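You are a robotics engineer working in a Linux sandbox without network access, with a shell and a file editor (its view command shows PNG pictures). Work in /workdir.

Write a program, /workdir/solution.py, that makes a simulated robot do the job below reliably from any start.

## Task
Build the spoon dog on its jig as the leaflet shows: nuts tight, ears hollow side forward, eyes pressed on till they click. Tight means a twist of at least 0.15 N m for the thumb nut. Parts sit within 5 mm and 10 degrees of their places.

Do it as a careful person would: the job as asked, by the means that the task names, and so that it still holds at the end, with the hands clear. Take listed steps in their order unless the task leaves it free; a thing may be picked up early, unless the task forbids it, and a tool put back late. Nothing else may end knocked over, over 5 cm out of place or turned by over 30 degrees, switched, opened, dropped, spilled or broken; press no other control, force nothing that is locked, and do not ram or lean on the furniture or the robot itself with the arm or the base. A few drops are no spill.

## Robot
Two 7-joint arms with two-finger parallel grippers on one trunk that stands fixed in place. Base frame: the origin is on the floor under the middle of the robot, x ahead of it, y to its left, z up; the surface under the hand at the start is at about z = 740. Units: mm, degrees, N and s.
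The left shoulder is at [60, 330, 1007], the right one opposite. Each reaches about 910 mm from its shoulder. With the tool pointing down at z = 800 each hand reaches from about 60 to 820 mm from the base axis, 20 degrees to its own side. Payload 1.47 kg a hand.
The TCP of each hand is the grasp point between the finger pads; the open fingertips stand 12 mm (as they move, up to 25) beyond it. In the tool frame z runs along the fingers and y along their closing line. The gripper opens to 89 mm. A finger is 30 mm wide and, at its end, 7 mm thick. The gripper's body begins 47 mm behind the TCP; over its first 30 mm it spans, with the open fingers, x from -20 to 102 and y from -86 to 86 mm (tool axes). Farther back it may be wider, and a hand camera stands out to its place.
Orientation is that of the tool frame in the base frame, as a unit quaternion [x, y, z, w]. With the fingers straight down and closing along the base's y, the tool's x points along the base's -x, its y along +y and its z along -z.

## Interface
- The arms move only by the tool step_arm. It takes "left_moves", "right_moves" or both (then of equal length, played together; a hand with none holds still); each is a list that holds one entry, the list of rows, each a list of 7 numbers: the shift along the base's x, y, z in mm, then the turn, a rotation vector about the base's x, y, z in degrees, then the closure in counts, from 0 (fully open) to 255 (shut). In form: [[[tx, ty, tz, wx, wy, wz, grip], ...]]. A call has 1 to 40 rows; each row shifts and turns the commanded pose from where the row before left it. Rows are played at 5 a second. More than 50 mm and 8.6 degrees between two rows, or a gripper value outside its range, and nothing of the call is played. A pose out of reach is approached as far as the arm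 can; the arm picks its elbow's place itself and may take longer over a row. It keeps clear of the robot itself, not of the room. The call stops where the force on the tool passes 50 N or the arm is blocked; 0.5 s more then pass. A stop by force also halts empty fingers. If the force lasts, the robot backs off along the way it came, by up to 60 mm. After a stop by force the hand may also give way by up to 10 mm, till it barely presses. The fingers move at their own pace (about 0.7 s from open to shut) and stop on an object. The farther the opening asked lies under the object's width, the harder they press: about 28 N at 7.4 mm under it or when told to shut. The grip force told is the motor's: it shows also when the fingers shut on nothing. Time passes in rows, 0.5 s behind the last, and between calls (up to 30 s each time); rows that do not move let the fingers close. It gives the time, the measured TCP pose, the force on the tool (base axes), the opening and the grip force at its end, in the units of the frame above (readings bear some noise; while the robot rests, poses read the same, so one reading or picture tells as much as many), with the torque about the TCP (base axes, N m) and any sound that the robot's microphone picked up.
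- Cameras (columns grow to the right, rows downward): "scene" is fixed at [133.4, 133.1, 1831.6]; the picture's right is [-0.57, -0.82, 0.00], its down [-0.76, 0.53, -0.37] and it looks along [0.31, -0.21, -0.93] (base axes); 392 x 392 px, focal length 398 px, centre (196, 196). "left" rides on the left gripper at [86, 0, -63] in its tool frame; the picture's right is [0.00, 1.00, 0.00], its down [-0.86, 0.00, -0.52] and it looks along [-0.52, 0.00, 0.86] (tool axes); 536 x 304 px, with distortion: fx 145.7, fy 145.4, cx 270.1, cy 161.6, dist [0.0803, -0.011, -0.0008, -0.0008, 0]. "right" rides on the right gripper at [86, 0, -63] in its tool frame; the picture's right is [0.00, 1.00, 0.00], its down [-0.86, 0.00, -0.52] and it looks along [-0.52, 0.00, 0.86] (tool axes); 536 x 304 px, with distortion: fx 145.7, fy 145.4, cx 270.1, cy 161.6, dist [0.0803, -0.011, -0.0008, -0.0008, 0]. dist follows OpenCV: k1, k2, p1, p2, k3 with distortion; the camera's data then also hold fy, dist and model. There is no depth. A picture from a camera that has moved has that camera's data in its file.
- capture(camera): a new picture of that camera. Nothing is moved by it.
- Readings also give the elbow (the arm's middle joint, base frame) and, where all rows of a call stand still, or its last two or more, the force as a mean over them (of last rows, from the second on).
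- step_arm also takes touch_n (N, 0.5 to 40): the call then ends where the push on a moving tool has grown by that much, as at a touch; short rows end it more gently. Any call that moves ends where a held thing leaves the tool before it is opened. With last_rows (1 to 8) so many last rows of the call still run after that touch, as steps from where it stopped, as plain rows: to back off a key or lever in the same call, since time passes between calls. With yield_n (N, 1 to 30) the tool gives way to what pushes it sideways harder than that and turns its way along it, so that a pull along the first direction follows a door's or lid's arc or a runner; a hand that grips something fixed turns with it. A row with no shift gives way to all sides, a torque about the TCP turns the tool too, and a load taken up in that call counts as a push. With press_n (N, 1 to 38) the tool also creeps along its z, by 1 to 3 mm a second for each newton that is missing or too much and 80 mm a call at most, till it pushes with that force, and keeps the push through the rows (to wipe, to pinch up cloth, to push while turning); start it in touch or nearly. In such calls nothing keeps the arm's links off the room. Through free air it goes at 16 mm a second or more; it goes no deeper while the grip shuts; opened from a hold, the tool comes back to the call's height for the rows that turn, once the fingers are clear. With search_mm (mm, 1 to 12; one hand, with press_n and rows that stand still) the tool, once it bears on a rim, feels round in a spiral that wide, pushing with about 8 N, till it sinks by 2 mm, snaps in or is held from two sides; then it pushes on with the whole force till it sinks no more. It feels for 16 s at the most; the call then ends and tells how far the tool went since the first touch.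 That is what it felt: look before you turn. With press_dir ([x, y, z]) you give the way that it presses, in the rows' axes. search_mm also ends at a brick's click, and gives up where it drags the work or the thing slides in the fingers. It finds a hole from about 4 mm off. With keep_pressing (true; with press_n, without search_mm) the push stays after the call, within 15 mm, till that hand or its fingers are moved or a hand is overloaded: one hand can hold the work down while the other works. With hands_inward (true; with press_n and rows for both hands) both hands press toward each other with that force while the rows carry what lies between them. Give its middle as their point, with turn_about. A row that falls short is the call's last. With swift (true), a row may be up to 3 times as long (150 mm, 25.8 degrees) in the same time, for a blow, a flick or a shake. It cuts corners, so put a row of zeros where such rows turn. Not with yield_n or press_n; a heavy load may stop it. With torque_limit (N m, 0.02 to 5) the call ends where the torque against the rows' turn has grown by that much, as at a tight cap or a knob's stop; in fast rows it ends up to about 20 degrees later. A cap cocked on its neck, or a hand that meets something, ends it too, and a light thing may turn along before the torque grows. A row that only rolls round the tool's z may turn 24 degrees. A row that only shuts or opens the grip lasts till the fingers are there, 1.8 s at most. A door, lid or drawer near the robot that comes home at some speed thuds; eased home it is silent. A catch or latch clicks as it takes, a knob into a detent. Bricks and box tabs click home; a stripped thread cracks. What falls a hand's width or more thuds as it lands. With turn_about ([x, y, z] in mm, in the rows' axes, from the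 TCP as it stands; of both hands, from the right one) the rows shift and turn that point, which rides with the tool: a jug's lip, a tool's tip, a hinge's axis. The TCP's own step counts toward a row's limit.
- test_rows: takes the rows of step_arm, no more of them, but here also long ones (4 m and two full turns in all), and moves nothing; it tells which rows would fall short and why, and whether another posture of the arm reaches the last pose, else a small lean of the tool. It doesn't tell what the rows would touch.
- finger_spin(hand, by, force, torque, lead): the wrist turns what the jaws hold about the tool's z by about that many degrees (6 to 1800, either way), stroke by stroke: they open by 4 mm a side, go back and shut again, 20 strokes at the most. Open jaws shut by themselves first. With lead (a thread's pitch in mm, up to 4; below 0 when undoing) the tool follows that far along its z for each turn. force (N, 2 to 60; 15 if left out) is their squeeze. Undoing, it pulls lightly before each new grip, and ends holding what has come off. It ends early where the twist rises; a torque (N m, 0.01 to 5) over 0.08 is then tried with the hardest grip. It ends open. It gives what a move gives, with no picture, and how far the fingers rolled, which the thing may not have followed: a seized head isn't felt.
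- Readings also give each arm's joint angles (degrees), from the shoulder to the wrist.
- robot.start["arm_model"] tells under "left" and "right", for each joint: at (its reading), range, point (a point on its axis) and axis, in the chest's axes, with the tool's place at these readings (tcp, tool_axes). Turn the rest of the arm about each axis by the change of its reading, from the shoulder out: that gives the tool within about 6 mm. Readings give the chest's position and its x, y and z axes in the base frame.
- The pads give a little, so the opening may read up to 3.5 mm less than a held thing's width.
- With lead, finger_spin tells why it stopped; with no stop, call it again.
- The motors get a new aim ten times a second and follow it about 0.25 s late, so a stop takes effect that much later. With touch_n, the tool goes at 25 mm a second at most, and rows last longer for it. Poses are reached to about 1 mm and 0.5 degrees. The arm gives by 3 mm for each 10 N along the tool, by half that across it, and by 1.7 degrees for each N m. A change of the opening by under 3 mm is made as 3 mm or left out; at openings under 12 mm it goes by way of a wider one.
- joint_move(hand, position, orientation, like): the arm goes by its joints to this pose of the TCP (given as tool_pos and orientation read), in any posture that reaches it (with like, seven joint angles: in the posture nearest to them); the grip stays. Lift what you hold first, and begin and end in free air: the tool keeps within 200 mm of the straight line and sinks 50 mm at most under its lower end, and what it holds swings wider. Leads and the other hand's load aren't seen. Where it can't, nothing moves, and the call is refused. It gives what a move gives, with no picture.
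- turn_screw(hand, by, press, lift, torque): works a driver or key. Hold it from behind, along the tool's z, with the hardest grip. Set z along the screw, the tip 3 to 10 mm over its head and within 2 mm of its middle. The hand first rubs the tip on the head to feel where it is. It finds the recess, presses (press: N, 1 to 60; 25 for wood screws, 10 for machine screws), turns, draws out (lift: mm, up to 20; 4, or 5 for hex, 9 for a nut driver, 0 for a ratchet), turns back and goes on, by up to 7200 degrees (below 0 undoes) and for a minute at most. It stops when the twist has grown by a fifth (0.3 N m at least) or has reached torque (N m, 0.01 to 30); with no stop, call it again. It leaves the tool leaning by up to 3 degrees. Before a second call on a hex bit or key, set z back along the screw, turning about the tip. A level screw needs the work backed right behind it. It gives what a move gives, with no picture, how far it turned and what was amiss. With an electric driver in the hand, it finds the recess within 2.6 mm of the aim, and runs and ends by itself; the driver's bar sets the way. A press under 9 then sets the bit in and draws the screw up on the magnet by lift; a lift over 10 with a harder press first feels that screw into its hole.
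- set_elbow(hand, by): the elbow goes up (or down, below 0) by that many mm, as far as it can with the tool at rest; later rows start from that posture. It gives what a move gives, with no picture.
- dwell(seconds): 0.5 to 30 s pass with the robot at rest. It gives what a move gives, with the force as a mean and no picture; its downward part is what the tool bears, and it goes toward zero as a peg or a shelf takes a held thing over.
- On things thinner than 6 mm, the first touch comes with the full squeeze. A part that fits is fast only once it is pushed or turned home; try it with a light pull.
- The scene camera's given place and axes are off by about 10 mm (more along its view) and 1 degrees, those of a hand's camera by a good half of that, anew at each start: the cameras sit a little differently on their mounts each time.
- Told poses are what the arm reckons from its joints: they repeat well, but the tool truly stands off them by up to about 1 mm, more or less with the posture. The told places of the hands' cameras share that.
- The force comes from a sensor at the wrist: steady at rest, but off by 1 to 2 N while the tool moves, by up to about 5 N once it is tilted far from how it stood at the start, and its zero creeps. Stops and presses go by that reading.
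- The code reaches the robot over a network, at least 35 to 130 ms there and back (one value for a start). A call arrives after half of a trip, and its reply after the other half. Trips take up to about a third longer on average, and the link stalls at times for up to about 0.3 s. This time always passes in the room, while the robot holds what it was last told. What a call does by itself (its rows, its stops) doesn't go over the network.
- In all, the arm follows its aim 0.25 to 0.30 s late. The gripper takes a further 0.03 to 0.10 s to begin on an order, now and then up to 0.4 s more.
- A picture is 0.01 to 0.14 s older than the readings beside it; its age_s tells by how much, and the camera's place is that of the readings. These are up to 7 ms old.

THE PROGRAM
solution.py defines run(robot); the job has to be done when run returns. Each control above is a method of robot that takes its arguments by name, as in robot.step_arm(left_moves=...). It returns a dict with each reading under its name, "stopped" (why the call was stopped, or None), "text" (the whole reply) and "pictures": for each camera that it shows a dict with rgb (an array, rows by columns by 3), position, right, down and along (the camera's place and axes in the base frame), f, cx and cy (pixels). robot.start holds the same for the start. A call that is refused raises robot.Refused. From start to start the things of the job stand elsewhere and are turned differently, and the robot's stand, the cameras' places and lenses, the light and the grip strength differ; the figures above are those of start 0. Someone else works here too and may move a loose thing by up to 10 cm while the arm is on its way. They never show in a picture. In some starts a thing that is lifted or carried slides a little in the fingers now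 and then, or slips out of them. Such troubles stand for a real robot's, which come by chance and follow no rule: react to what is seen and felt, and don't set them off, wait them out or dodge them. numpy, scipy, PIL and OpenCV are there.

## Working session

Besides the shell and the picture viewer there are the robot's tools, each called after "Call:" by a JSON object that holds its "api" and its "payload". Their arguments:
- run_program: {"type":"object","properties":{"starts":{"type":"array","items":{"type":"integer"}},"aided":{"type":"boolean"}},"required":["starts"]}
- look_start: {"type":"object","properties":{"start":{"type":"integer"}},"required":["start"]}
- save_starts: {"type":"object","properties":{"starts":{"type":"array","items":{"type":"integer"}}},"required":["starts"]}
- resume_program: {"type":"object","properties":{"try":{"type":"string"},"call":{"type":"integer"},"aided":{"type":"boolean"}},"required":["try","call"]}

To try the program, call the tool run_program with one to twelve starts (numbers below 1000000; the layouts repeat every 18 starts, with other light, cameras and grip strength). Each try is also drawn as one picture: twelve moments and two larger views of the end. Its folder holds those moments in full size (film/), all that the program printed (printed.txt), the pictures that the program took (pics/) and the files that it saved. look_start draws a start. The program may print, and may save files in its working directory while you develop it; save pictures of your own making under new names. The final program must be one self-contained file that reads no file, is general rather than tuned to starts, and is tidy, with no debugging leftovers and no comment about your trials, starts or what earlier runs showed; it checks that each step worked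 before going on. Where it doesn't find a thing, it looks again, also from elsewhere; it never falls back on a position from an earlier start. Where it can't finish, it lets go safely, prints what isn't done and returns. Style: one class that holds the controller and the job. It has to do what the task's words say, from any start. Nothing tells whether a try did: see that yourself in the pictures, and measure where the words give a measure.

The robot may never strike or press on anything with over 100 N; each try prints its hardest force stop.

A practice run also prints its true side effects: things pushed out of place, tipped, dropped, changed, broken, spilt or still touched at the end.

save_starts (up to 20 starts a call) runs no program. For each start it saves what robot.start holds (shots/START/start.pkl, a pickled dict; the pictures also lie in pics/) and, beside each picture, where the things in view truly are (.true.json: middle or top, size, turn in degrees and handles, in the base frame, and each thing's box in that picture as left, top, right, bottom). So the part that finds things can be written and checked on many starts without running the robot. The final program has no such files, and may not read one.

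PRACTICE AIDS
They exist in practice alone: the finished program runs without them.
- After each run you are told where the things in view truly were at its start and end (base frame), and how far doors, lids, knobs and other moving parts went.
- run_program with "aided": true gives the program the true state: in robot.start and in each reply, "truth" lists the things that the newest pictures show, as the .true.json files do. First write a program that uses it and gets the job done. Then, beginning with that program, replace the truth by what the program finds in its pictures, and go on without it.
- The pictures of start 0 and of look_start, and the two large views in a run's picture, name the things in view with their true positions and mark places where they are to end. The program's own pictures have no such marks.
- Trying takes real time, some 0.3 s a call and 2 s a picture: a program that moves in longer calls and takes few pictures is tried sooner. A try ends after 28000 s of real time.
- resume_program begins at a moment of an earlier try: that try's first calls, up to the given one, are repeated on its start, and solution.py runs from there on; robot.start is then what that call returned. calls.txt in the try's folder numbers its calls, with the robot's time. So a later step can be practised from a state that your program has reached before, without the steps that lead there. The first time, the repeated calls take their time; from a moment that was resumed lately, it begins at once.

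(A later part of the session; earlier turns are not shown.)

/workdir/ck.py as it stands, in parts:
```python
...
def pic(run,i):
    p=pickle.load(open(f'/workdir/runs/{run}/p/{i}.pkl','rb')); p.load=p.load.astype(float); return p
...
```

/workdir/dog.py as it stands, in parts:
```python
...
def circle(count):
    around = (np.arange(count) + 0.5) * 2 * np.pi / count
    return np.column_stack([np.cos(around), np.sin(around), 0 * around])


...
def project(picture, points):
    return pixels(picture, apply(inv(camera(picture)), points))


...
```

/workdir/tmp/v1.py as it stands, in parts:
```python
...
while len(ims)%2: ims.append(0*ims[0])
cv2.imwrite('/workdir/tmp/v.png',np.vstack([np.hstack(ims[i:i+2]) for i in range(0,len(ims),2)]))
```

```bash
cd /workdir; cat src/f_find.py; cat ck.py; ls runs/033_start44 | head -30
```

```text
# ---------------------------------------------------------------- finding things

CELL = 2.5
GROUND = np.stack(np.meshgrid(np.arange(130, 1080, CELL), np.arange(-580, 800, CELL), indexing="ij"), -1)


def ground_at(height):
    return np.dstack([GROUND, np.full(GROUND.shape[:2], height)])


def ground_cells(points):
    """The rows and columns of the ground's cells under points."""
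    cells = np.int32((points[..., :2] - GROUND[0, 0]) / CELL + 0.5).clip(0, np.array(GROUND.shape[:2]) - 1)
    return cells[..., 0], cells[..., 1]


def in_sight(picture):
    """The pixels that show the room and not the camera's own hand."""
    mask = np.ones(picture.rgb.shape[:2], np.uint8)
    corners = pixels(picture, apply(inv(picture.mounts[picture.hand]), finger_screen(picture.gap)))
    for triangle in corners[(corners > -999).all((1, 2))]:
        cv2.fillConvexPoly(mask, np.int32(triangle), 0)
    mask[:3] = 0
    mask[int(pixels(picture, apply(inv(picture.mounts[picture.hand]), np.array([[35.0, 0, -44]])))[0, 1]):] = 0
    return cv2.erode(mask, np.ones((7, 7), np.uint8))


def blend(pictures, maps, points):
    """The mean of the pictures' maps at points in the room, the nearer cameras counting more."""
    total, weight = 0.0, 0.0
    for picture, image in zip(pictures, maps):
        spots = project(picture, points)
        seen = in_frame(picture, spots) * sample(in_sight(picture), spots, cv2.INTER_NEAREST)
        seen = seen * (300 / norm(points - camera(picture)[:3, 3])) ** 2
        total, weight = total + seen * sample(image, spots), weight + seen
    return (total / (weight + 0.05)).astype(np.float32)


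def colours(picture):
    """Each pixel's blue against its red, its green against both, and its brightness, as logarithms."""
    red, green, blue = np.log(cv2.GaussianBlur(picture.rgb.astype(np.float32), (0, 0), 0.6) + 6).transpose(2, 0, 1)
    return np.dstack([blue - red, green - (red + blue) / 2, (red + green + blue) / 3])


def best_slab(image, extent, headings, border=15.0):
    """Where, and how well, a rectangle covers the high parts of a map of the ground and little else."""
    (x0, x1), (y0, y1) = extent
    half = int((np.abs(extent).max() * 1.45 + border) / CELL)
    around = np.dstack([*np.mgrid[-half:half + 1, -half:half + 1] * CELL, np.zeros((2 * half + 1,) * 2)])
    best = (-np.inf, None)
    for degrees in headings:
        x, y, _ = apply(turn(Z, -degrees), around).transpose(2, 0, 1)
        out = np.max([x0 - x, x - x1, y0 - y, y - y1], 0)
        inner, outer = out < 0, (out >= 0) & (out < border)
        match = cv2.filter2D(image, -1, np.float32(inner / inner.sum() - 0.5 * outer / outer.sum()),
                             borderType=cv2.BORDER_CONSTANT)
        at = np.unravel_index(match.argmax(), match.shape)
        if match[at] > best[0]:
            best = (float(match[at]), shift(*GROUND[at], 0) @ turn(Z, degrees))
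    return best


def table_colour(picture):
    """The usual colour of the blue table top in a picture."""
    colour = colours(picture)[::2, ::2].reshape(-1, 3)
    return np.median(colour[colour[:, 0] > 0.6 * np.percentile(colour[:, 0], 92)], 0)


def find_jig(pictures):
    """The pose of the dark plate on the blue table, or None."""
    maps = []
    for picture in pictures:
        colour, table = colours(picture), table_colour(picture)
        blue = (colour[..., 0] / table[0]).clip(0, 1)
        dark = (np.abs(colour[..., 0]) < 0.4 * table[0]) & (colour[..., 2] < table[2] + 0.15)
        maps.append(np.float32(dark - 2 * (blue > 0.6)))
    match, T = best_slab(blend(pictures, maps, ground_at(TABLE + 12)), PLATE, range(-96, -83, 3))
    return shift(0, 0, TABLE + 12) @ T if match > 0.7 else None


def find_leaflet(pictures, jig):
    """The pose of the white sheet that leans behind the jig."""
    white = []
    for picture in pictures:
        colour, table = colours(picture), table_colour(picture)
        white.append(np.float32((np.abs(colour[..., 0]) < 0.4 * table[0]) & (colour[..., 2] > table[2] + 0.2)))
    start = shift(jig.pose[0, 3] + 120, jig.pose[1, 3] - 13, TABLE)
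    across = np.linspace(-205, 205, 21)
    lean = turn(Y, 32)
    inner = apply(lean, np.array([[0, y, z] for y in across for z in (4, 10, 16, 40)]
                                 + [[0, y, z] for y in (-205, -200, 200, 205) for z in range(20, 160, 14)]))
    outer = np.array([[x, y, 0] for y in across for x in (-5, -12)])
    outer = np.vstack([outer, apply(lean, np.array([[0, y, z] for y in (-216, 216) for z in range(20, 160, 10)]))])

    def poses(guesses):
        return np.array([start @ shift(x, y, 0) @ turn(Z, degrees) for x, y, degrees in guesses])

    def merit(guesses):
        T = poses(guesses)
        return blend(pictures, white, apply(T, inner)).mean(1) - blend(pictures, white, apply(T, outer)).mean(1)

    return poses([climb(merit, np.array([30.0, 45.0, 5.0]), 500, 5)])[0]


def from_rim(points, jig):
    """How far points lie within the table's rim."""
    (x0, x1), (y0, y1) = TABLE_TOP
    x, y = points[..., 0] - jig.pose[0, 3], points[..., 1] - jig.pose[1, 3]
    return np.minimum(np.minimum(x - x0, x1 - x), np.minimum(y - y0, y1 - y))


def on_table(points, jig, margin=0.0):
    return from_rim(points, jig) > margin


def fall_risk(points, jig):
    """How ill it would be to drop a thing at these points: it falls harder from higher up, and may roll off."""
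    height = np.maximum(points[..., 2] - TABLE, 0)
    return height / 100 + 25 * np.exp(-from_rim(points, jig).clip(0) / (25 + height / 4))


def on_slab(points, thing, margin=0.0):
    (x0, x1), (y0, y1) = thing.slab
    x, y, _ = np.moveaxis(apply(inv(thing.pose), points), -1, 0)
    return (x > x0 + margin) & (x < x1 - margin) & (y > y0 + margin) & (y < y1 - margin)


def nearest_pictures(pictures, body, count):
    """The pictures that show most of a body."""
    points = apply(body.pose, body.points[::len(body.points) // 30 + 1])
    worth = []
    for picture in pictures:
        spots = project(picture, points)
        seen = in_frame(picture, spots) * sample(in_sight(picture), spots[None], cv2.INTER_NEAREST)[0]
        worth.append((seen / norm(points - camera(picture)[:3, 3])).mean())
    return [pictures[number] for number in np.argsort(worth)[::-1][:count] if worth[number] > 0]


def find_board(pictures, kind, jig, known):
    """The wooden board of that kind on the table, beside the known ones, or None."""
    maps = []
    for picture in pictures:
        colour = colours(picture)
        maps.append(np.float32(colour[..., 0] < -0.35) - (colour[..., 0] > 0.2))
    ground = ground_at(TABLE + 10)
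    free = np.all([on_table(ground, jig, -30)] + [~on_slab(ground, board, -5) for board in known], 0)
    match, T = best_slab(np.where(free, blend(pictures, maps, ground), np.float32(-1)), kind.slab, range(-120, -59, 2))
    if match < 0.7:
        return None
    board = make_thing(kind, shift(0, 0, TABLE + 10) @ T)
    board.score = fit(nearest_pictures(pictures, board, 5), board, np.array([3, 3, 0.03, 0.01, 0.01, 1.5]))
    return board if board.score > 0.2 else None


def drawn(picture, shapes):
    """The pixels on and close to convex shapes that are given by their corners in the picture."""
    mask = np.zeros(picture.rgb.shape[:2], np.uint8)
    for corners in shapes:
        if corners.min() > -999:
            cv2.fillConvexPoly(mask, np.int32(corners + 0.5), 1)
    return cv2.dilate(mask, cv2.getStructuringElement(cv2.MORPH_ELLIPSE, (5, 5)))


def covered(picture, things):
    """The pixels that these things take up, all but the level tops of slabs."""
    shapes = []
    for thing in things:
        faces = apply(thing.pose, thing.mesh.faces)
        if thing.slab:
            faces = faces[(thing.mesh.faces[..., 2].max(1) > 1) | ~on_slab(faces, thing, -1).all(1)]
        if thing.kind is not LEAFLET:
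            shapes += list(project(picture, faces))
        elif ((spots := project(picture, apply(thing.pose, thing.points))) > -999).any():
            shapes.append(cv2.convexHull(np.float32(spots[spots[:, 0] > -999])))
    return drawn(picture, shapes)


def surfaces(picture, jig, things):
    """For each pixel, 1 where the bare table should show, 2 and more for the slabs' tops, else 0."""
    height, width = picture.rgb.shape[:2]
    ways = rays(picture, np.mgrid[:width, :height].T).reshape(height, width, 3)
    eye = camera(picture)[:3, 3]
    ways = ways / np.maximum(-ways[..., 2:], 0.02)
    on_ground = eye + ways * (eye[2] - TABLE)
    label = on_table(on_ground, jig, 3).astype(np.uint8)
    for number, slab in enumerate(thing for thing in things if thing.slab):
        on_top = eye + ways * (eye[2] - slab.pose[2, 3])
        label[on_slab(on_ground, slab, -1) | on_slab(on_top, slab, -1)] = 0
        label[on_slab(on_top, slab, 1)] = 2 + number
    patch = np.ones((3, 3), np.uint8)
    inner = cv2.dilate(label, patch) == cv2.erode(label, patch)
    return label * inner * in_sight(picture) * (1 - covered(picture, things))


def clues(picture, jig, things):
    """For each pixel, how much it looks like steel, brass or black that the known things don't account for,
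    and whether that can be told at all."""
    label, colour = surfaces(picture, jig, things), colours(picture)
    usual = colour.copy()
    for number in np.unique(label[label > 0]):
        part = label == number
        plain = np.float32(part & (norm((colour - np.median(colour[part], 0)) * [1, 2, 0.4]) < 0.2))
        sums = cv2.blur(np.dstack([colour * plain[..., None], plain]), (31, 31))[part]
        usual[part] = (sums[:, :3] + 0.02 * np.median(colour[part], 0)) / (sums[:, 3:] + 0.02)
    blue, green, light = np.moveaxis(colour - usual, -1, 0)
    brass = np.minimum(-colour[..., 0] - 0.55, -blue - 0.12) / 0.25
    steel = (np.maximum(np.hypot(blue, 1.5 * green), 0.9 * light) - 0.12) / 0.25
    steel[drawn(picture, project(picture, apply(jig.pose, jig.mesh.edges[jig.mesh.painted]))) > 0] = 0.3
    black = np.minimum((-light - 0.15) / 0.35, (colour[..., 0] + 0.6) / 0.25)
    copper = np.minimum(-0.2 * colour[..., 0] - colour[..., 1] - 0.07, -0.2 * blue - green - 0.04) / 0.08
    maps = np.dstack([steel.clip(0, 1) * (1 - 0.7 * brass.clip(0, 1)), np.maximum(brass, copper), black, label])
    return (maps.clip(0, 1) * (label > 0)[..., None]).astype(np.float32)


def occupancy(pictures, jig, things, low, high):
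    """For each cell of a box in the room, how much the pictures agree that a new thing of each colour is there."""
    axes = [np.arange(a, b, CELL, dtype=np.float32) for a, b in zip(low, high)]
    cells = np.stack(np.meshgrid(*axes, indexing="ij"), -1)
    total = np.zeros((*cells.shape[:3], 4), np.float32)
    for picture in pictures:
        maps, view = clues(picture, jig, things), np.float32(inv(camera(picture)))
        near = np.nonzero(norm(cells[:, :, 0] - np.float32(camera(picture)[:3, 3])) < 420)
        for part in np.array_split(np.transpose(near), len(near[0]) // 8000 + 1) if len(near[0]) else ():
            points = apply(view, cells[tuple(part.T)])
            spots = pixels(picture, points)
            weight = 250 ** 2 / np.maximum(np.einsum("ijk,ijk->ij", points, points), 150 ** 2)
            total[tuple(part.T)] += sample(maps, spots) * (in_frame(picture, spots) * weight)[..., None]
    return Record(low=np.array(low, float), share=np.moveaxis(total[..., :3] / (total[..., 3:] + 0.35), -1, 0).copy())


def filled(volume, colour, points):
    """The share of agreeing pictures at points in the room."""
    cells = np.moveaxis((points - volume.low) / CELL, -1, 0)
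    return map_coordinates(volume.share[colour], cells, order=1)


def apart(kind, first, second):
    """How far a shape's points lie from where they are in another pose, likes taken as the same."""
    points = kind.points[::len(kind.points) // 40 + 1]
    return norm(apply(first @ kind.likes, points) - apply(second, points)).mean(1).min()


def distinct(kind, rated, count, least):
    """The best of rated poses that differ from each other."""
    chosen = []
    for value, T in sorted(rated, key=lambda guess: -guess[0])[:60 * count]:
        if len(chosen) < count and all(apart(kind, T, earlier) > least for _, earlier in chosen):
            chosen.append((value, T))
    return chosen


def floor_under(points, things, margin=-3.0):
    """The height of the table, or of a slab on it, under points. Beyond the table's edge things may hang lower."""
    height = np.full(points.shape[:-1], TABLE)
    for thing in sorted(things, key=lambda thing: thing.kind is not JIG):
        if thing.kind is JIG:
            height[~on_table(points, thing, -6.0)] -= 50
        if thing.slab:
            height[on_slab(points, thing, margin)] = thing.pose[2, 3]
    return height


def rough_poses(kind, volume, things, count):
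    """The poses in which a shape, lying on the floor, fills most of what the pictures agree on."""
    share = volume.share[kind.colour]
    spread = kind.points[np.unique(np.round(kind.points / (0.06 * kind.radius + 2)), axis=0, return_index=True)[1]]
    spread = np.random.default_rng(0).permutation(spread)[:150]
    anchor = spread[norm(spread[:, None] - spread).clip(0, 12).sum(1).argmin()]
    padded, rated = np.pad(share, 1), []
    for rest in kind.rests:
        rise = TABLE + apply(rest, anchor)[2] - volume.low[2]
        layers = slice(int(max(0, rise - 3) / CELL), int((rise + 17) / CELL) + 1)
        cells = np.argwhere(share[:, :, layers] > 0.35) + [0, 0, layers.start]
        cells = np.int32(cells[np.argsort(-share[tuple(cells.T)])[:8000:1 + len(cells) // 3000]])
        for yaw in range(0, 360, int(np.clip(250 / kind.radius, 4, 30))) if len(cells) else ():
            T = pose((turn(Z, yaw) @ rest)[:3, :3])
            steps, kept = np.int32(np.round(apply(T, spread - anchor) / CELL)) + 1, cells
            for used, keep in ((14, 120), (len(steps), 3)):
                at = (kept[:, None] + steps[:used]).clip(0, np.int32(padded.shape) - 1)
                merit = padded[at[..., 0], at[..., 1], at[..., 2]].mean(1)
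                best = np.argsort(-merit)[:keep]
                kept = kept[best]
            rated += [(value, shift(volume.low + cell * CELL) @ T @ shift(-anchor))
                      for value, cell in zip(merit[best], kept)]
    rated = distinct(kind, rated, 3 * count, 0.25 * kind.radius + 4)
    rated = [closer_pose(kind, volume, things, T, spread) for _, T in rated]
    return [T for share, T in distinct(kind, rated, count, 0.1 * kind.radius + 3) if share > 0.33]


def closer_pose(kind, volume, things, T, spread):
    """How well a shape fills the volume in the best pose near that one, and that pose."""
    middle = apply(T, kind.middle)

    def poses(guesses):
        result = np.tile(np.eye(4), (len(guesses), 1, 1))
        result[:, :3, :3] = Rotation.from_rotvec(guesses[:, 3:], degrees=True).as_matrix()
        result[:, :3, 3] = middle + guesses[:, :3]
        return result @ shift(-middle) @ T

    def merit(guesses):
        points = apply(poses(guesses), spread)
        height = (points[..., 2] - floor_under(points, things)).min(1)
        return filled(volume, kind.colour, points).mean(1) - 0.02 * np.maximum(np.abs(height - 0.5) - 2, 0)

    best = climb(merit, np.array([3, 3, 4, 5, 5, 5]), 120, 5)[None]
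    return merit(best)[0], poses(best)[0]


def set_down(thing, things):
    """Raises or lowers a thing onto the floor."""
    points = apply(thing.pose, thing.points)
    under = points[norm((points - points.mean(0))[:, :2]) < 30]
    lowest = points[points[:, 2] < points[:, 2].min() + 1]
    thing.pose[2, 3] += np.median(floor_under(lowest if len(lowest) > 8 else under, things)) - points[:, 2].min()


def stands(thing):
    """Whether a thing is upright or upside down on a broad base, and so level."""
    return abs(thing.pose[2, 2]) > 0.99 and thing.kind in STEADY


def levelled(T, point):
    """A nearly upright or upside-down pose, made exactly so about one of its points."""
    up, middle = T[:3, 2] * np.sign(T[2, 2]), apply(T, point)
    return shift(middle) @ turn(np.cross(up, Z), angle(up, Z)) @ shift(-middle) @ T


def afloat(thing, things):
    """How far a thing would have to sink before it rests on something, or reaches into the floor."""
    points = apply(thing.pose, thing.points)
    others = np.concatenate([apply(each.pose, each.points) for each in things if each is not thing])
    slopes = np.array(list(itertools.product((-0.16, -0.08, 0, 0.08, 0.16), repeat=2)))
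    heights = points[:, 2] - floor_under(points, things) + slopes @ (points - points.mean(0))[:, :2].T
    above = min(heights.min(1).max(), 3 * cKDTree(others).query(points, distance_upper_bound=12)[0].min() - 2)
    return max(above, (floor_under(points, things, 2.0) - points[:, 2]).max())


def tried(pictures, kind, T, things):
    """A thing fitted from a rough pose, with the score of that fit."""
    thing = make_thing(kind, T)
    doubt = np.array([2, 2, 2, 4, 4, 3])
    if stands(thing):
        thing.pose = levelled(T, kind.middle)
        set_down(thing, things)
        doubt = np.array([2.5, 2.5, 0.7, 0.3, 0.3, 3])
    elif len(kind.likes) > 1:
        doubt = np.array([2, 2, 1, 6, 6, 10])
    thing.score = fit(nearest_pictures(pictures, thing, 5), thing, doubt, things)
    thing.score -= 0.04 * np.clip(afloat(thing, things) - 2, 0, 6)
    points = apply(thing.pose, thing.points)
    height = (points[:, 2] - floor_under(points, things, 2.0)).min()
    thing.pose[2, 3] -= height * (height < 2)
    return thing


def small_things(pictures, kind, volume, things, count, sure):
    """For each spot of a small round kind's colour, the thing of that kind that fits there best. It is taken
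    to be upright where that gives a score above `sure`."""
    size = kind.radius / CELL
    places = volume.low + CELL * np.moveaxis(np.indices((*volume.share.shape[1:3], 1))[..., 0], 0, -1)
    places[..., 2] = floor_under(places, things) + 1.3 * kind.middle[2]
    share = filled(volume, kind.colour, places)
    spots = gaussian_filter(share, 0.4 * size) - gaussian_filter(share, 1.5 * size)
    peaks = (spots == maximum_filter(spots, int(3 * size))) & (spots > 0.08)
    places = places[peaks][np.argsort(-spots[peaks])[:count + 6]]

    def best_at(place, rests):
        fitted = []
        for rest in rests:
            for yaw in range(0, 360, 360 if abs(rest[2, 2]) > 0.99 else 30):
                thing = make_thing(kind, turn(Z, yaw) @ rest)
                thing.pose[:3, 3] += place - middle_of(thing)
                set_down(thing, things)
                fitted.append(tried(pictures, kind, thing.pose, things))
        return max(fitted, key=lambda thing: thing.score)

    result = [best_at(place, kind.rests[:1]) for place in places]
    if sum(thing.score > sure for thing in result) < count and len(kind.rests) > 1:
        for place, upright in list(zip(places, result))[:count + 1]:
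            if upright.score <= sure:
                result.append(best_at(place, kind.rests[1:4]))
                result[-1].score -= 0.03
    return result


def find_parts(pictures, jig, things, kinds, low, high, lowest_score, sure=0.58):
    """Things of these kinds (one for each time a kind is named) in a box of the room, as far as they are found,
    and the doubtful finds."""
    volume, found, wanted = occupancy(pictures, jig, things, low, high), [], list(kinds)
    for least in (0.48, lowest_score):
        rated, doubtful = [], []
        for kind in {kind.name: kind for kind in wanted}.values():
            if len(kind.likes) > 1:
                rated += small_things(pictures, kind, volume, things + found, wanted.count(kind), sure)
            else:
                rated += [tried(pictures, kind, T, things + found) for T in rough_poses(kind, volume, things, 6)]
        for thing in sorted(rated, key=lambda thing: -thing.score):
            points = apply(thing.pose, thing.points)
            taken = [apply(each.pose, each.points) for each in things + found]
            overlap = (cKDTree(np.concatenate(taken)).query(points, distance_upper_bound=3)[0] < 3).mean()
            if overlap > 0.25 or thing.kind not in wanted:
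                continue
            if thing.score < least:
                doubtful.append(thing)
            else:
                wanted.remove(thing.kind)
                found.append(thing)
                near = np.zeros(volume.share.shape[1:], bool)
                near[tuple(np.int32((points - volume.low) / CELL + 0.5).clip(0, np.array(near.shape) - 1).T)] = True
                volume.share[:, maximum_filter(near, 7)] = 0
    return found, doubtful


def reconsidered(pictures, jig, thing, others):
    """A thing in the pose, of all that it may have about its place, that the pictures bear out best."""
    reach = 25 + 1.7 * thing.radius
    low = np.append(middle_of(thing)[:2] - reach, TABLE - 2)
    high = np.append(middle_of(thing)[:2] + reach, TABLE + TALLEST_PART + 16)
    found = find_parts(pictures, jig, others, [thing.kind], low, high, 0.27, 1.0)[0]
    best = max([tried(pictures, thing.kind, thing.pose, others)] + found, key=lambda thing: thing.score)
    long = np.linalg.eigh(np.cov(thing.points.T))[1][:, 2]
    way, guesses = best.pose[:3, :3] @ long, []
    for rest, flip in itertools.product(thing.rests if len(thing.likes) == 1 else (), (0, 180)):
        lies = rest[:3, :3] @ long
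        yaw = np.degrees(np.arctan2(way[1], way[0]) - np.arctan2(lies[1], lies[0]))
        guess = make_thing(thing.kind, turn(Z, flip + yaw) @ rest)
        guess.pose[:3, 3] += middle_of(best) - middle_of(guess)
        set_down(guess, others)
        guesses.append(tried(pictures, thing.kind, tried(pictures, thing.kind, guess.pose, others).pose, others))
    return max([best] + guesses, key=lambda thing: thing.score)
from harness import *
import os
def load(path):
    path=os.path.abspath(path); os.chdir('/workdir/tmp')
    d=Dev(Record(start={}),path); os.chdir('/workdir'); d.checkpoint=lambda:None
    d.step=next((s for s in d.steps if not s.thing),None)
    return d
def wstr(w): return '%s %s c%.1f w%.1f tip%s z%s y%s'%(w.hand[0],w.then,w.cost,w.width,fmt(apply(w.tool,finger_tip(w.width)*Z)),fmt(w.tool[:3,2]),fmt(w.tool[:3,1]))
def pic(run,i):
    p=pickle.load(open(f'/workdir/runs/{run}/p/{i}.pkl','rb')); p.load=p.load.astype(float); return p
def world(p): return [make_thing(KINDS[n],T) for n,T in p.world]
c147.pkl
c161.pkl
c183.pkl
c195.pkl
c217.pkl
c229.pkl
c255.pkl
c90.pkl
calls.log
calls.txt
film
film.png
log.txt
p
pics
printed.txt
solution.py
```

```bash
cd /workdir; cat src/e_fit.py | head -210; cat harness.py; ls runs/033_start44/p | head -50 | tr '\n' ' '
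```

```text
# ---------------------------------------------------------------- pictures

MOUNT = pose(np.column_stack([Y, [-0.8563, 0, -0.5165], [-0.5165, 0, 0.8563]]), [86.0, 0.0, -63.3])
TOOL_DOUBT = np.array([0.5] * 3 + [np.radians(0.1)] * 3)
PROFILE_STEP = 0.5


def make_picture(shot, hand, gap, mounts):
    """A hand camera's picture. `mounts` holds each camera's true pose on its tool, `slack` the tool's
    true pose in the told one."""
    axes = Rotation.from_matrix(np.column_stack([shot["right"], shot["down"], shot["along"]])).as_matrix()
    rgb = np.ascontiguousarray(shot["rgb"])
    soft = cv2.GaussianBlur(rgb.astype(np.float32), (0, 0), 0.7)
    grain = float(np.median(norm(soft[::3, 2::3][:, :170] - soft[::3, :-2:3][:, :170]))) / 2
    return Record(hand=hand, rgb=rgb, grain=grain, gap=gap, mounts=mounts, slack=np.eye(4), load=np.zeros((0, 3, 3)),
                  told=pose(axes, shot["position"]) @ inv(MOUNT), focal=np.array([shot["f"], shot["fy"]]),
                  centre=np.array([shot["cx"], shot["cy"]]) - 0.5, dist=np.array(shot["dist"], float))


def camera(picture):
    return picture.told @ picture.slack @ picture.mounts[picture.hand]


def pixels(picture, points):
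    """Where points in the camera's axes show in its picture; far outside it where they can't."""
    depth = np.maximum(points[..., 2], 1e-3)
    x, y = points[..., 0] / depth, points[..., 1] / depth
    out = x * x + y * y
    unseen = (out > 4.5) | (depth < 15)
    out = np.minimum(out, 4.5)
    k1, k2, p1, p2 = picture.dist[:4].tolist()
    radial = 1 + out * (k1 + k2 * out)
    spots = np.stack([x * radial + 2 * p1 * x * y + p2 * (out + 2 * x * x),
                      y * radial + 2 * p2 * x * y + p1 * (out + 2 * y * y)], -1)
    spots *= picture.focal
    spots += picture.centre
    spots[unseen] = -1000
    return spots


def project(picture, points):
    return pixels(picture, apply(inv(camera(picture)), points))


def in_frame(picture, spots, border=0):
    height, width = picture.rgb.shape[:2]
    x, y = spots[..., 0], spots[..., 1]
    return (x >= border) & (y >= border) & (x <= width - 1 - border) & (y <= height - 1 - border)


def rays(picture, spots):
    """The directions, in the base frame, in which the camera looks through these pixels."""
    (fx, fy), (cx, cy) = picture.focal, picture.centre
    matrix = np.array([[fx, 0, cx], [0, fy, cy], [0, 0, 1]])
    flat = cv2.undistortPoints(np.asarray(spots, float).reshape(-1, 1, 2), matrix, picture.dist)[:, 0]
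    return unit(np.column_stack([flat, np.ones(len(flat))])) @ camera(picture)[:3, :3].T


def sample(image, spots, how=cv2.INTER_LINEAR):
    spots = np.asarray(spots, np.float32)
    return cv2.remap(image, spots[..., 0], spots[..., 1], how, borderMode=cv2.BORDER_REPLICATE)


def hidden(points, faces):
    """Which points lie behind any of the triangles, all given in a camera's axes."""
    behind = np.zeros(len(points), bool)
    normal = np.cross(faces[:, 1] - faces[:, 0], faces[:, 2] - faces[:, 0])
    level = (normal * faces[:, 0]).sum(1)
    front = (level < 0) & (faces[..., 2].min(1) > 5)
    if not len(points) or not front.any():
        return behind
    faces, normal, level = faces[front], normal[front], level[front]
    corners, flat = faces[..., :2] / faces[..., 2:], points[:, :2] / points[:, 2:]
    low, high = corners.min(1), corners.max(1)
    for group in np.array_split(np.arange(len(points)), len(points) // 150 + 1):
        spots = flat[group]
        near = np.flatnonzero(((low <= spots.max(0)) & (high >= spots.min(0))).all(1))
        i, j = np.nonzero((spots[:, :1] >= low[near, 0]) & (spots[:, :1] <= high[near, 0])
                          & (spots[:, 1:] >= low[near, 1]) & (spots[:, 1:] <= high[near, 1]))
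        i, j = group[i], near[j]
        a = corners[j] - flat[i, None]
        b = np.roll(a, -1, 1)
        covered = (a[..., 0] * b[..., 1] - a[..., 1] * b[..., 0] <= 0).all(1)
        behind[i[covered & ((normal[j] * points[i]).sum(1) < level[j])]] = True
    return behind


def outline(picture, mesh, T, spacing=2.0):
    """Points along the edges of a mesh that face a camera, in the camera's axes."""
    seen = inv(camera(picture)) @ T
    facing = (mesh.sides * (inv(seen)[:3, 3] - mesh.edges[:, :1])).sum(2) > 0
    rim = facing[:, 0] != facing[:, 1]
    crease = facing.all(1) & (((mesh.sides[:, 0] * mesh.sides[:, 1]).sum(1) < 0.75) | mesh.painted)
    chosen = np.flatnonzero(rim | crease)
    ends = apply(seen, mesh.edges[chosen])
    length = norm(np.diff(unit(ends), axis=1))[:, 0] * picture.focal[0] / spacing
    stops = np.arange(0.5, length.sum())
    edge = np.searchsorted(np.cumsum(length), stops)
    share = ((np.cumsum(length)[edge] - stops) / length[edge])[:, None]
    points = ends[edge, 0] * share + ends[edge, 1] * (1 - share)
    keep = in_frame(picture, pixels(picture, points), 2)
    edge = edge[keep]
    return Record(points=points[keep], along=unit(ends[edge, 1] - ends[edge, 0]), share=share[keep],
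                  outward=unit(mesh.sides[chosen[edge]].sum(1)) @ seen[:3, :3].T, edge=chosen[edge],
                  rim=rim[chosen[edge]], painted=mesh.painted[chosen[edge]])


def some(record, keep):
    return Record(**{key: value[keep] for key, value in vars(record).items()})


def edge_marks(picture, marks, reach):
    """Adds to points on a model's edges the picture's edges within reach (pixels) across them."""
    spots = pixels(picture, marks.points)
    slope = np.stack([pixels(picture, marks.points + 0.01 * axis) - spots for axis in (X, Y, Z)], 1) / 0.01
    along = unit((marks.along[..., None] * slope).sum(1))
    across = along[:, ::-1] * [1, -1]
    marks.gain = (slope * across[:, None]).sum(2)
    steps = np.arange(-reach - 2, reach + 2.01, PROFILE_STEP)
    line = spots[:, None] + across[:, None] * steps[:, None]
    image = picture.rgb.astype(np.float32)
    left, middle, right = (cv2.GaussianBlur(sample(image, line + along[:, None] * side, cv2.INTER_CUBIC), (5, 1), 1.0)
                           for side in (-1, 0, 1))
    colour = (left + middle + right) / 3
    rise = norm(colour[:, 4:-2] - colour[:, 2:-4])
    slant = norm(right - left)[:, 3:-3] / 2
    light = colour.sum(2)
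    ridge = (light[:, 3:-3] - np.maximum(light[:, 6:], light[:, :-6])).clip(0) / 3
    line_height = (2 * light[:, 3:-3] - light[:, 6:] - light[:, :-6]).clip(0)
    height = np.where(marks.painted[:, None], line_height, rise)
    strength = np.where(marks.painted[:, None], ridge, (rise - slant).clip(0))[:, 1:-1] ** 2
    before, top, after = height[:, :-2], height[:, 1:-1], height[:, 2:]
    peak = (top > before) & (top >= after)
    marks.offset = steps[4:-4] + PROFILE_STEP * peak * (before - after) / (2 * (before + after - 2 * top) - 1e-6)
    marks.strength = peak * strength / (strength + (2.5 * picture.grain + 2) ** 2)
    return marks


def observe(picture, body, faces, reach, spacing=2.0):
    """The marks of a body's edges that the triangles (in the camera's axes) don't hide."""
    marks = outline(picture, body.mesh, body.pose, spacing)
    marks = some(marks, ~hidden(marks.points + 0.2 * marks.outward, faces))
    return edge_marks(picture, marks, reach) if len(marks.points) else None


def screens(picture, bodies, pads=True):
    """The triangles of the bodies and of the camera's own fingers and their load, in the camera's axes."""
    view = inv(camera(picture))
    faces = [apply(view @ body.pose, body.mesh.faces) for body in bodies]
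    riding = np.concatenate([finger_screen(picture.gap, pads), picture.load])
    return np.concatenate(faces + [apply(inv(picture.mounts[picture.hand]), riding)])


def leverage(marks, frame):
    """How far marks move across their edges for a small shift and turn of this frame."""
    gain = marks.gain @ frame[:3, :3]
    return np.hstack([gain, np.cross(apply(inv(frame), marks.points), gain)])


def agreement(marks, moves=0.0, width=0.8):
    """For each mark, how well a picture edge lies where the mark is moved to (0 to 1)."""
    miss = (marks.offset - np.reshape(moves, (-1, 1))) / width
    return marks.strength * np.exp(-0.5 * miss * miss)


def best_guess(found, jacobian, doubt):
    """Searches the changes that `doubt` allows for the one that puts most marks on picture edges."""
    chance = np.random.default_rng(0)
    scaled = (jacobian * doubt / PROFILE_STEP).astype(np.float32)
    peaks = np.pad(found.strength, ((0, 0), (1, 1))).astype(np.float32)
    rows = np.arange(len(peaks)) * peaks.shape[1]
    typical = np.sqrt((scaled ** 2).sum(1).mean())
    guesses = np.zeros((1, len(doubt)))
    for spread, count in ((1.0, 700), (0.4, 400), (0.2, 300), (0.1, 200)):
        blur = max(1.3, 0.3 * spread * typical)
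        table = np.minimum(cv2.GaussianBlur(peaks, (2 * int(2 * blur) + 1, 1), blur) * blur * 2.5, 1)
        table[:, [0, -1]] = table.mean()
        fresh = guesses[chance.integers(len(guesses), size=count)] + spread * chance.normal(size=(count, len(doubt)))
        guesses = np.vstack([guesses, fresh])
        at = (guesses.astype(np.float32) @ scaled.T + peaks.shape[1] / 2).clip(0, peaks.shape[1] - 1).astype(int)
        merit = table.ravel()[at + rows].mean(1) - 0.002 * (guesses ** 2).sum(1)
        guesses = guesses[np.argsort(-merit)[:8]]
    return guesses[0] * doubt


def settle(found, jacobian, doubt, drift, step, widths):
    """The change that brings marks onto their nearest picture edges, weighed against `doubt`."""
    for width in widths:
        match = agreement(found, jacobian @ step, width)
        total = match.sum(1) + 1e-9
        weight = 2.0 * found.weight * total / (total + 0.25) / width
        aim = (match * found.offset).sum(1) / total
        firmness = (jacobian.T * weight) @ jacobian + np.diag(doubt ** -2.0)
        step = np.linalg.solve(firmness, jacobian.T @ (weight * aim) - drift / doubt ** 2)
    return step


def pooled(groups):
    return Record(offset=np.concatenate([marks.offset for marks in groups]),
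                  strength=np.concatenate([marks.strength for marks in groups]),
                  weight=np.concatenate([np.where(marks.rim | marks.painted, 1.0, 0.5) for marks in groups]))


def fit(pictures, body, doubt, others=(), axes=None, rounds=3, search=True):
    """Moves a body onto its edges in the pictures. `doubt` is how far off it may be, as shifts and turns
    (degrees) in `axes`, a pose that stands at the body's middle unless it is given. Returns the share of
    its edges that the pictures bear out."""
    axes = shift(apply(body.pose, body.middle)) if axes is None else axes
import sys,pickle,time,traceback,os
sys.path.insert(0,'/workdir')
from dog import *
np.set_printoptions(precision=1,suppress=True,linewidth=200)
KINDS={k.name:k for k in (JIG,LEAFLET,SPOON_BOARD,FITTINGS_BOARD,SPINE,*LEGS.values(),NUT,EYE,SPACER,TAIL,TONGUE,SKULL,EAR)}
def fmt(x):
    if isinstance(x,(float,np.floating)): return '%.2f'%x
    if isinstance(x,np.ndarray): return '['+' '.join('%.1f'%v if abs(v)<100 else '%.0f'%v for v in x.ravel())+']'
    if isinstance(x,(list,tuple)): return '('+' '.join(fmt(v) for v in x)+')'
    return str(x)
class Dev(SpoonDog):
    def __init__(s,robot,resume=None):
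        s.log=open('log.txt','w',buffering=1); s.pics=[]; s.tag=''; s.n=0; s.np=0; s.start=robot.start; s.resumed=bool(resume); s.last=False
        if resume:
            c=pickle.load(open(resume,'rb')); now=dict(robot.start); robot.start={**c['start'],**now}; s.start=robot.start
        super().__init__(robot)
        if resume:
            s.n=c['n']; s.mounts.update(c['mounts']); s.grip=c['grip']; s.unexplored=0.0; s.readings={**c['readings'],**now}
            for name,extra in c['things']:
                t=make_thing(KINDS[name],np.eye(4)); vars(t).update(extra); s.things.append(t)
            s.jig=s.things[0]
            for h,i in c['held'].items(): s.held[h]=None if i is None else s.things[i]
            for st,i in zip(s.steps,c['done']): st.thing=None if i is None else s.things[i]; st.fast=i is not None
    def checkpoint(s):
        ix=lambda t:s.things.index(t) if t in s.things else None
        pickle.dump(dict(n=s.n,start={k:v for k,v in s.start.items() if k in('arm_model','chest position')},mounts=s.mounts,grip=s.grip,
          readings={k:v for k,v in s.readings.items() if k not in('pictures',)},
          things=[(t.name,{k:v for k,v in vars(t).items() if k not in vars(t.kind) and k!='kind'}) for t in s.things],
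          held={h:ix(t) for h,t in s.held.items()},done=[ix(st.thing) for st in s.steps]),open(f'c{s.n}.pkl','wb'))
    def note(s,*w):
        if w[0]=="route" and w[2]<=24 and w[3]!="none": return
        if w[0]=="absent?" and not (w[4]>1 and w[5]>12 and w[2]<0.36) or w[0]=="  first fit" and w[1]>0.5: return
        print('[%d t%.0f c%.0f p%d]'%(s.n,s.readings['clock'],time.process_time(),s.np),*[fmt(x) for x in w],file=s.log)
    def call(s,control,**a):
        s.n+=1
        r=super().call(control,**a)
        s.truth=r.get('truth')
        if r.get('stopped') and 'touch_n' not in a: s.note('stopped',control,r['stopped'])
        if 'left_tool_pos' in r or 'right_tool_pos' in r:
            with open('calls.log','a') as f: print(s.n,control,{k:v for k,v in a.items() if not k.endswith('_moves')},repr(r.get('text'))[:1500],file=f)
        return r
    def picture(s,hand):
        p=super().picture(hand); q=Record(**vars(p)); q.n=s.n; q.truth=s.truth; q.tag=s.tag; q.world=[(t.name,t.pose.copy()) for t in s.things]; q.load=q.load.astype(np.float16)
        q.held={h:(t.name,t.in_hand.copy()) for h,t in s.held.items() if t}
        os.makedirs('p',exist_ok=True); pickle.dump(q,open(f'p/{s.np}.pkl','wb')); s.np+=1; return p
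    def do(s,step):
        if s.resumed and step.thing and step.fast and not s.last: return
        s.checkpoint(); s.note('=====',step.name); s.tag=step.name
        return super().do(step)
    def prepare(s):
        if not s.resumed: super().prepare()
    def last_look(s):
        s.last=True; s.checkpoint(); s.note('===== last look'); super().last_look()
    def measure_hold(s,hand,*a):
        r=super().measure_hold(hand,*a); s.versus(s.held[hand]); return r
    def look_closely(s,thing):
        super().look_closely(thing); s.versus(thing)
    def versus(s,t):
        tr=[x for x in (s.truth or []) if t.name.split()[-1] in x['name'] and 'board' not in x['name']] if isinstance(s.truth,list) else []
        if tr:
            x=min(tr,key=lambda x:norm(middle_of(t)-x['centre'])); s.note('   truth',middle_of(t)-x['centre'],'tilt',angle(t.pose[:3,2],Z),x.get('tilt'))
    def plan(s,things,step):
        s.checkpoint()
        return super().plan(things,step)
    def mount(s,step,way):
        s.checkpoint(); s.note('--- mount')
        return super().mount(step,way)
def guarded(d,f):
    try: f(d)
    except Exception: print(traceback.format_exc()[-160:]); d.note(traceback.format_exc())
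    import resource; d.note('END',resource.getrusage(resource.RUSAGE_SELF).ru_maxrss//1024,'MB')
def _logged(name):
    def f(s,*a,**k):
        try: return getattr(SpoonDog,name)(s,*a,**k)
        except Blocked as t: s.note('blocked',name,t); raise
    setattr(Dev,name,f)
for _n in ('look_at','travel'): _logged(_n)
0.pkl 1.pkl 10.pkl 100.pkl 101.pkl 102.pkl 103.pkl 104.pkl 105.pkl 106.pkl 107.pkl 108.pkl 109.pkl 11.pkl 110.pkl 111.pkl 112.pkl 113.pkl 114.pkl 115.pkl 116.pkl 117.pkl 118.pkl 119.pkl 12.pkl 120.pkl 121.pkl 122.pkl 123.pkl 124.pkl 125.pkl 126.pkl 127.pkl 128.pkl 13.pkl 14.pkl 15.pkl 16.pkl 17.pkl 18.pkl 19.pkl 2.pkl 20.pkl 21.pkl 22.pkl 23.pkl 24.pkl 25.pkl 26.pkl 27.pkl 
```

```bash
cd /workdir; cat > tmp/q1.py <<'EOF'
from ck import *
import cv2
run='033_start44'
ims=[]
for i in range(20,26):
    p=pic(run,i)
    im=np.ascontiguousarray(p.rgb[...,::-1]).copy()
    s=project(p,np.array([[569,-267,795.]]))[0]
    cv2.circle(im,(int(s[0]),int(s[1])),30,(0,0,255),1)
    cv2.putText(im,str(i),(5,20),0,0.7,(0,255,255),2)
    ims.append(im)
cv2.imwrite('tmp/v.png',np.vstack([np.hstack(ims[k:k+2]) for k in (0,2,4)]))
EOF
./py tmp/q1.py
```

```text
(no output)
```

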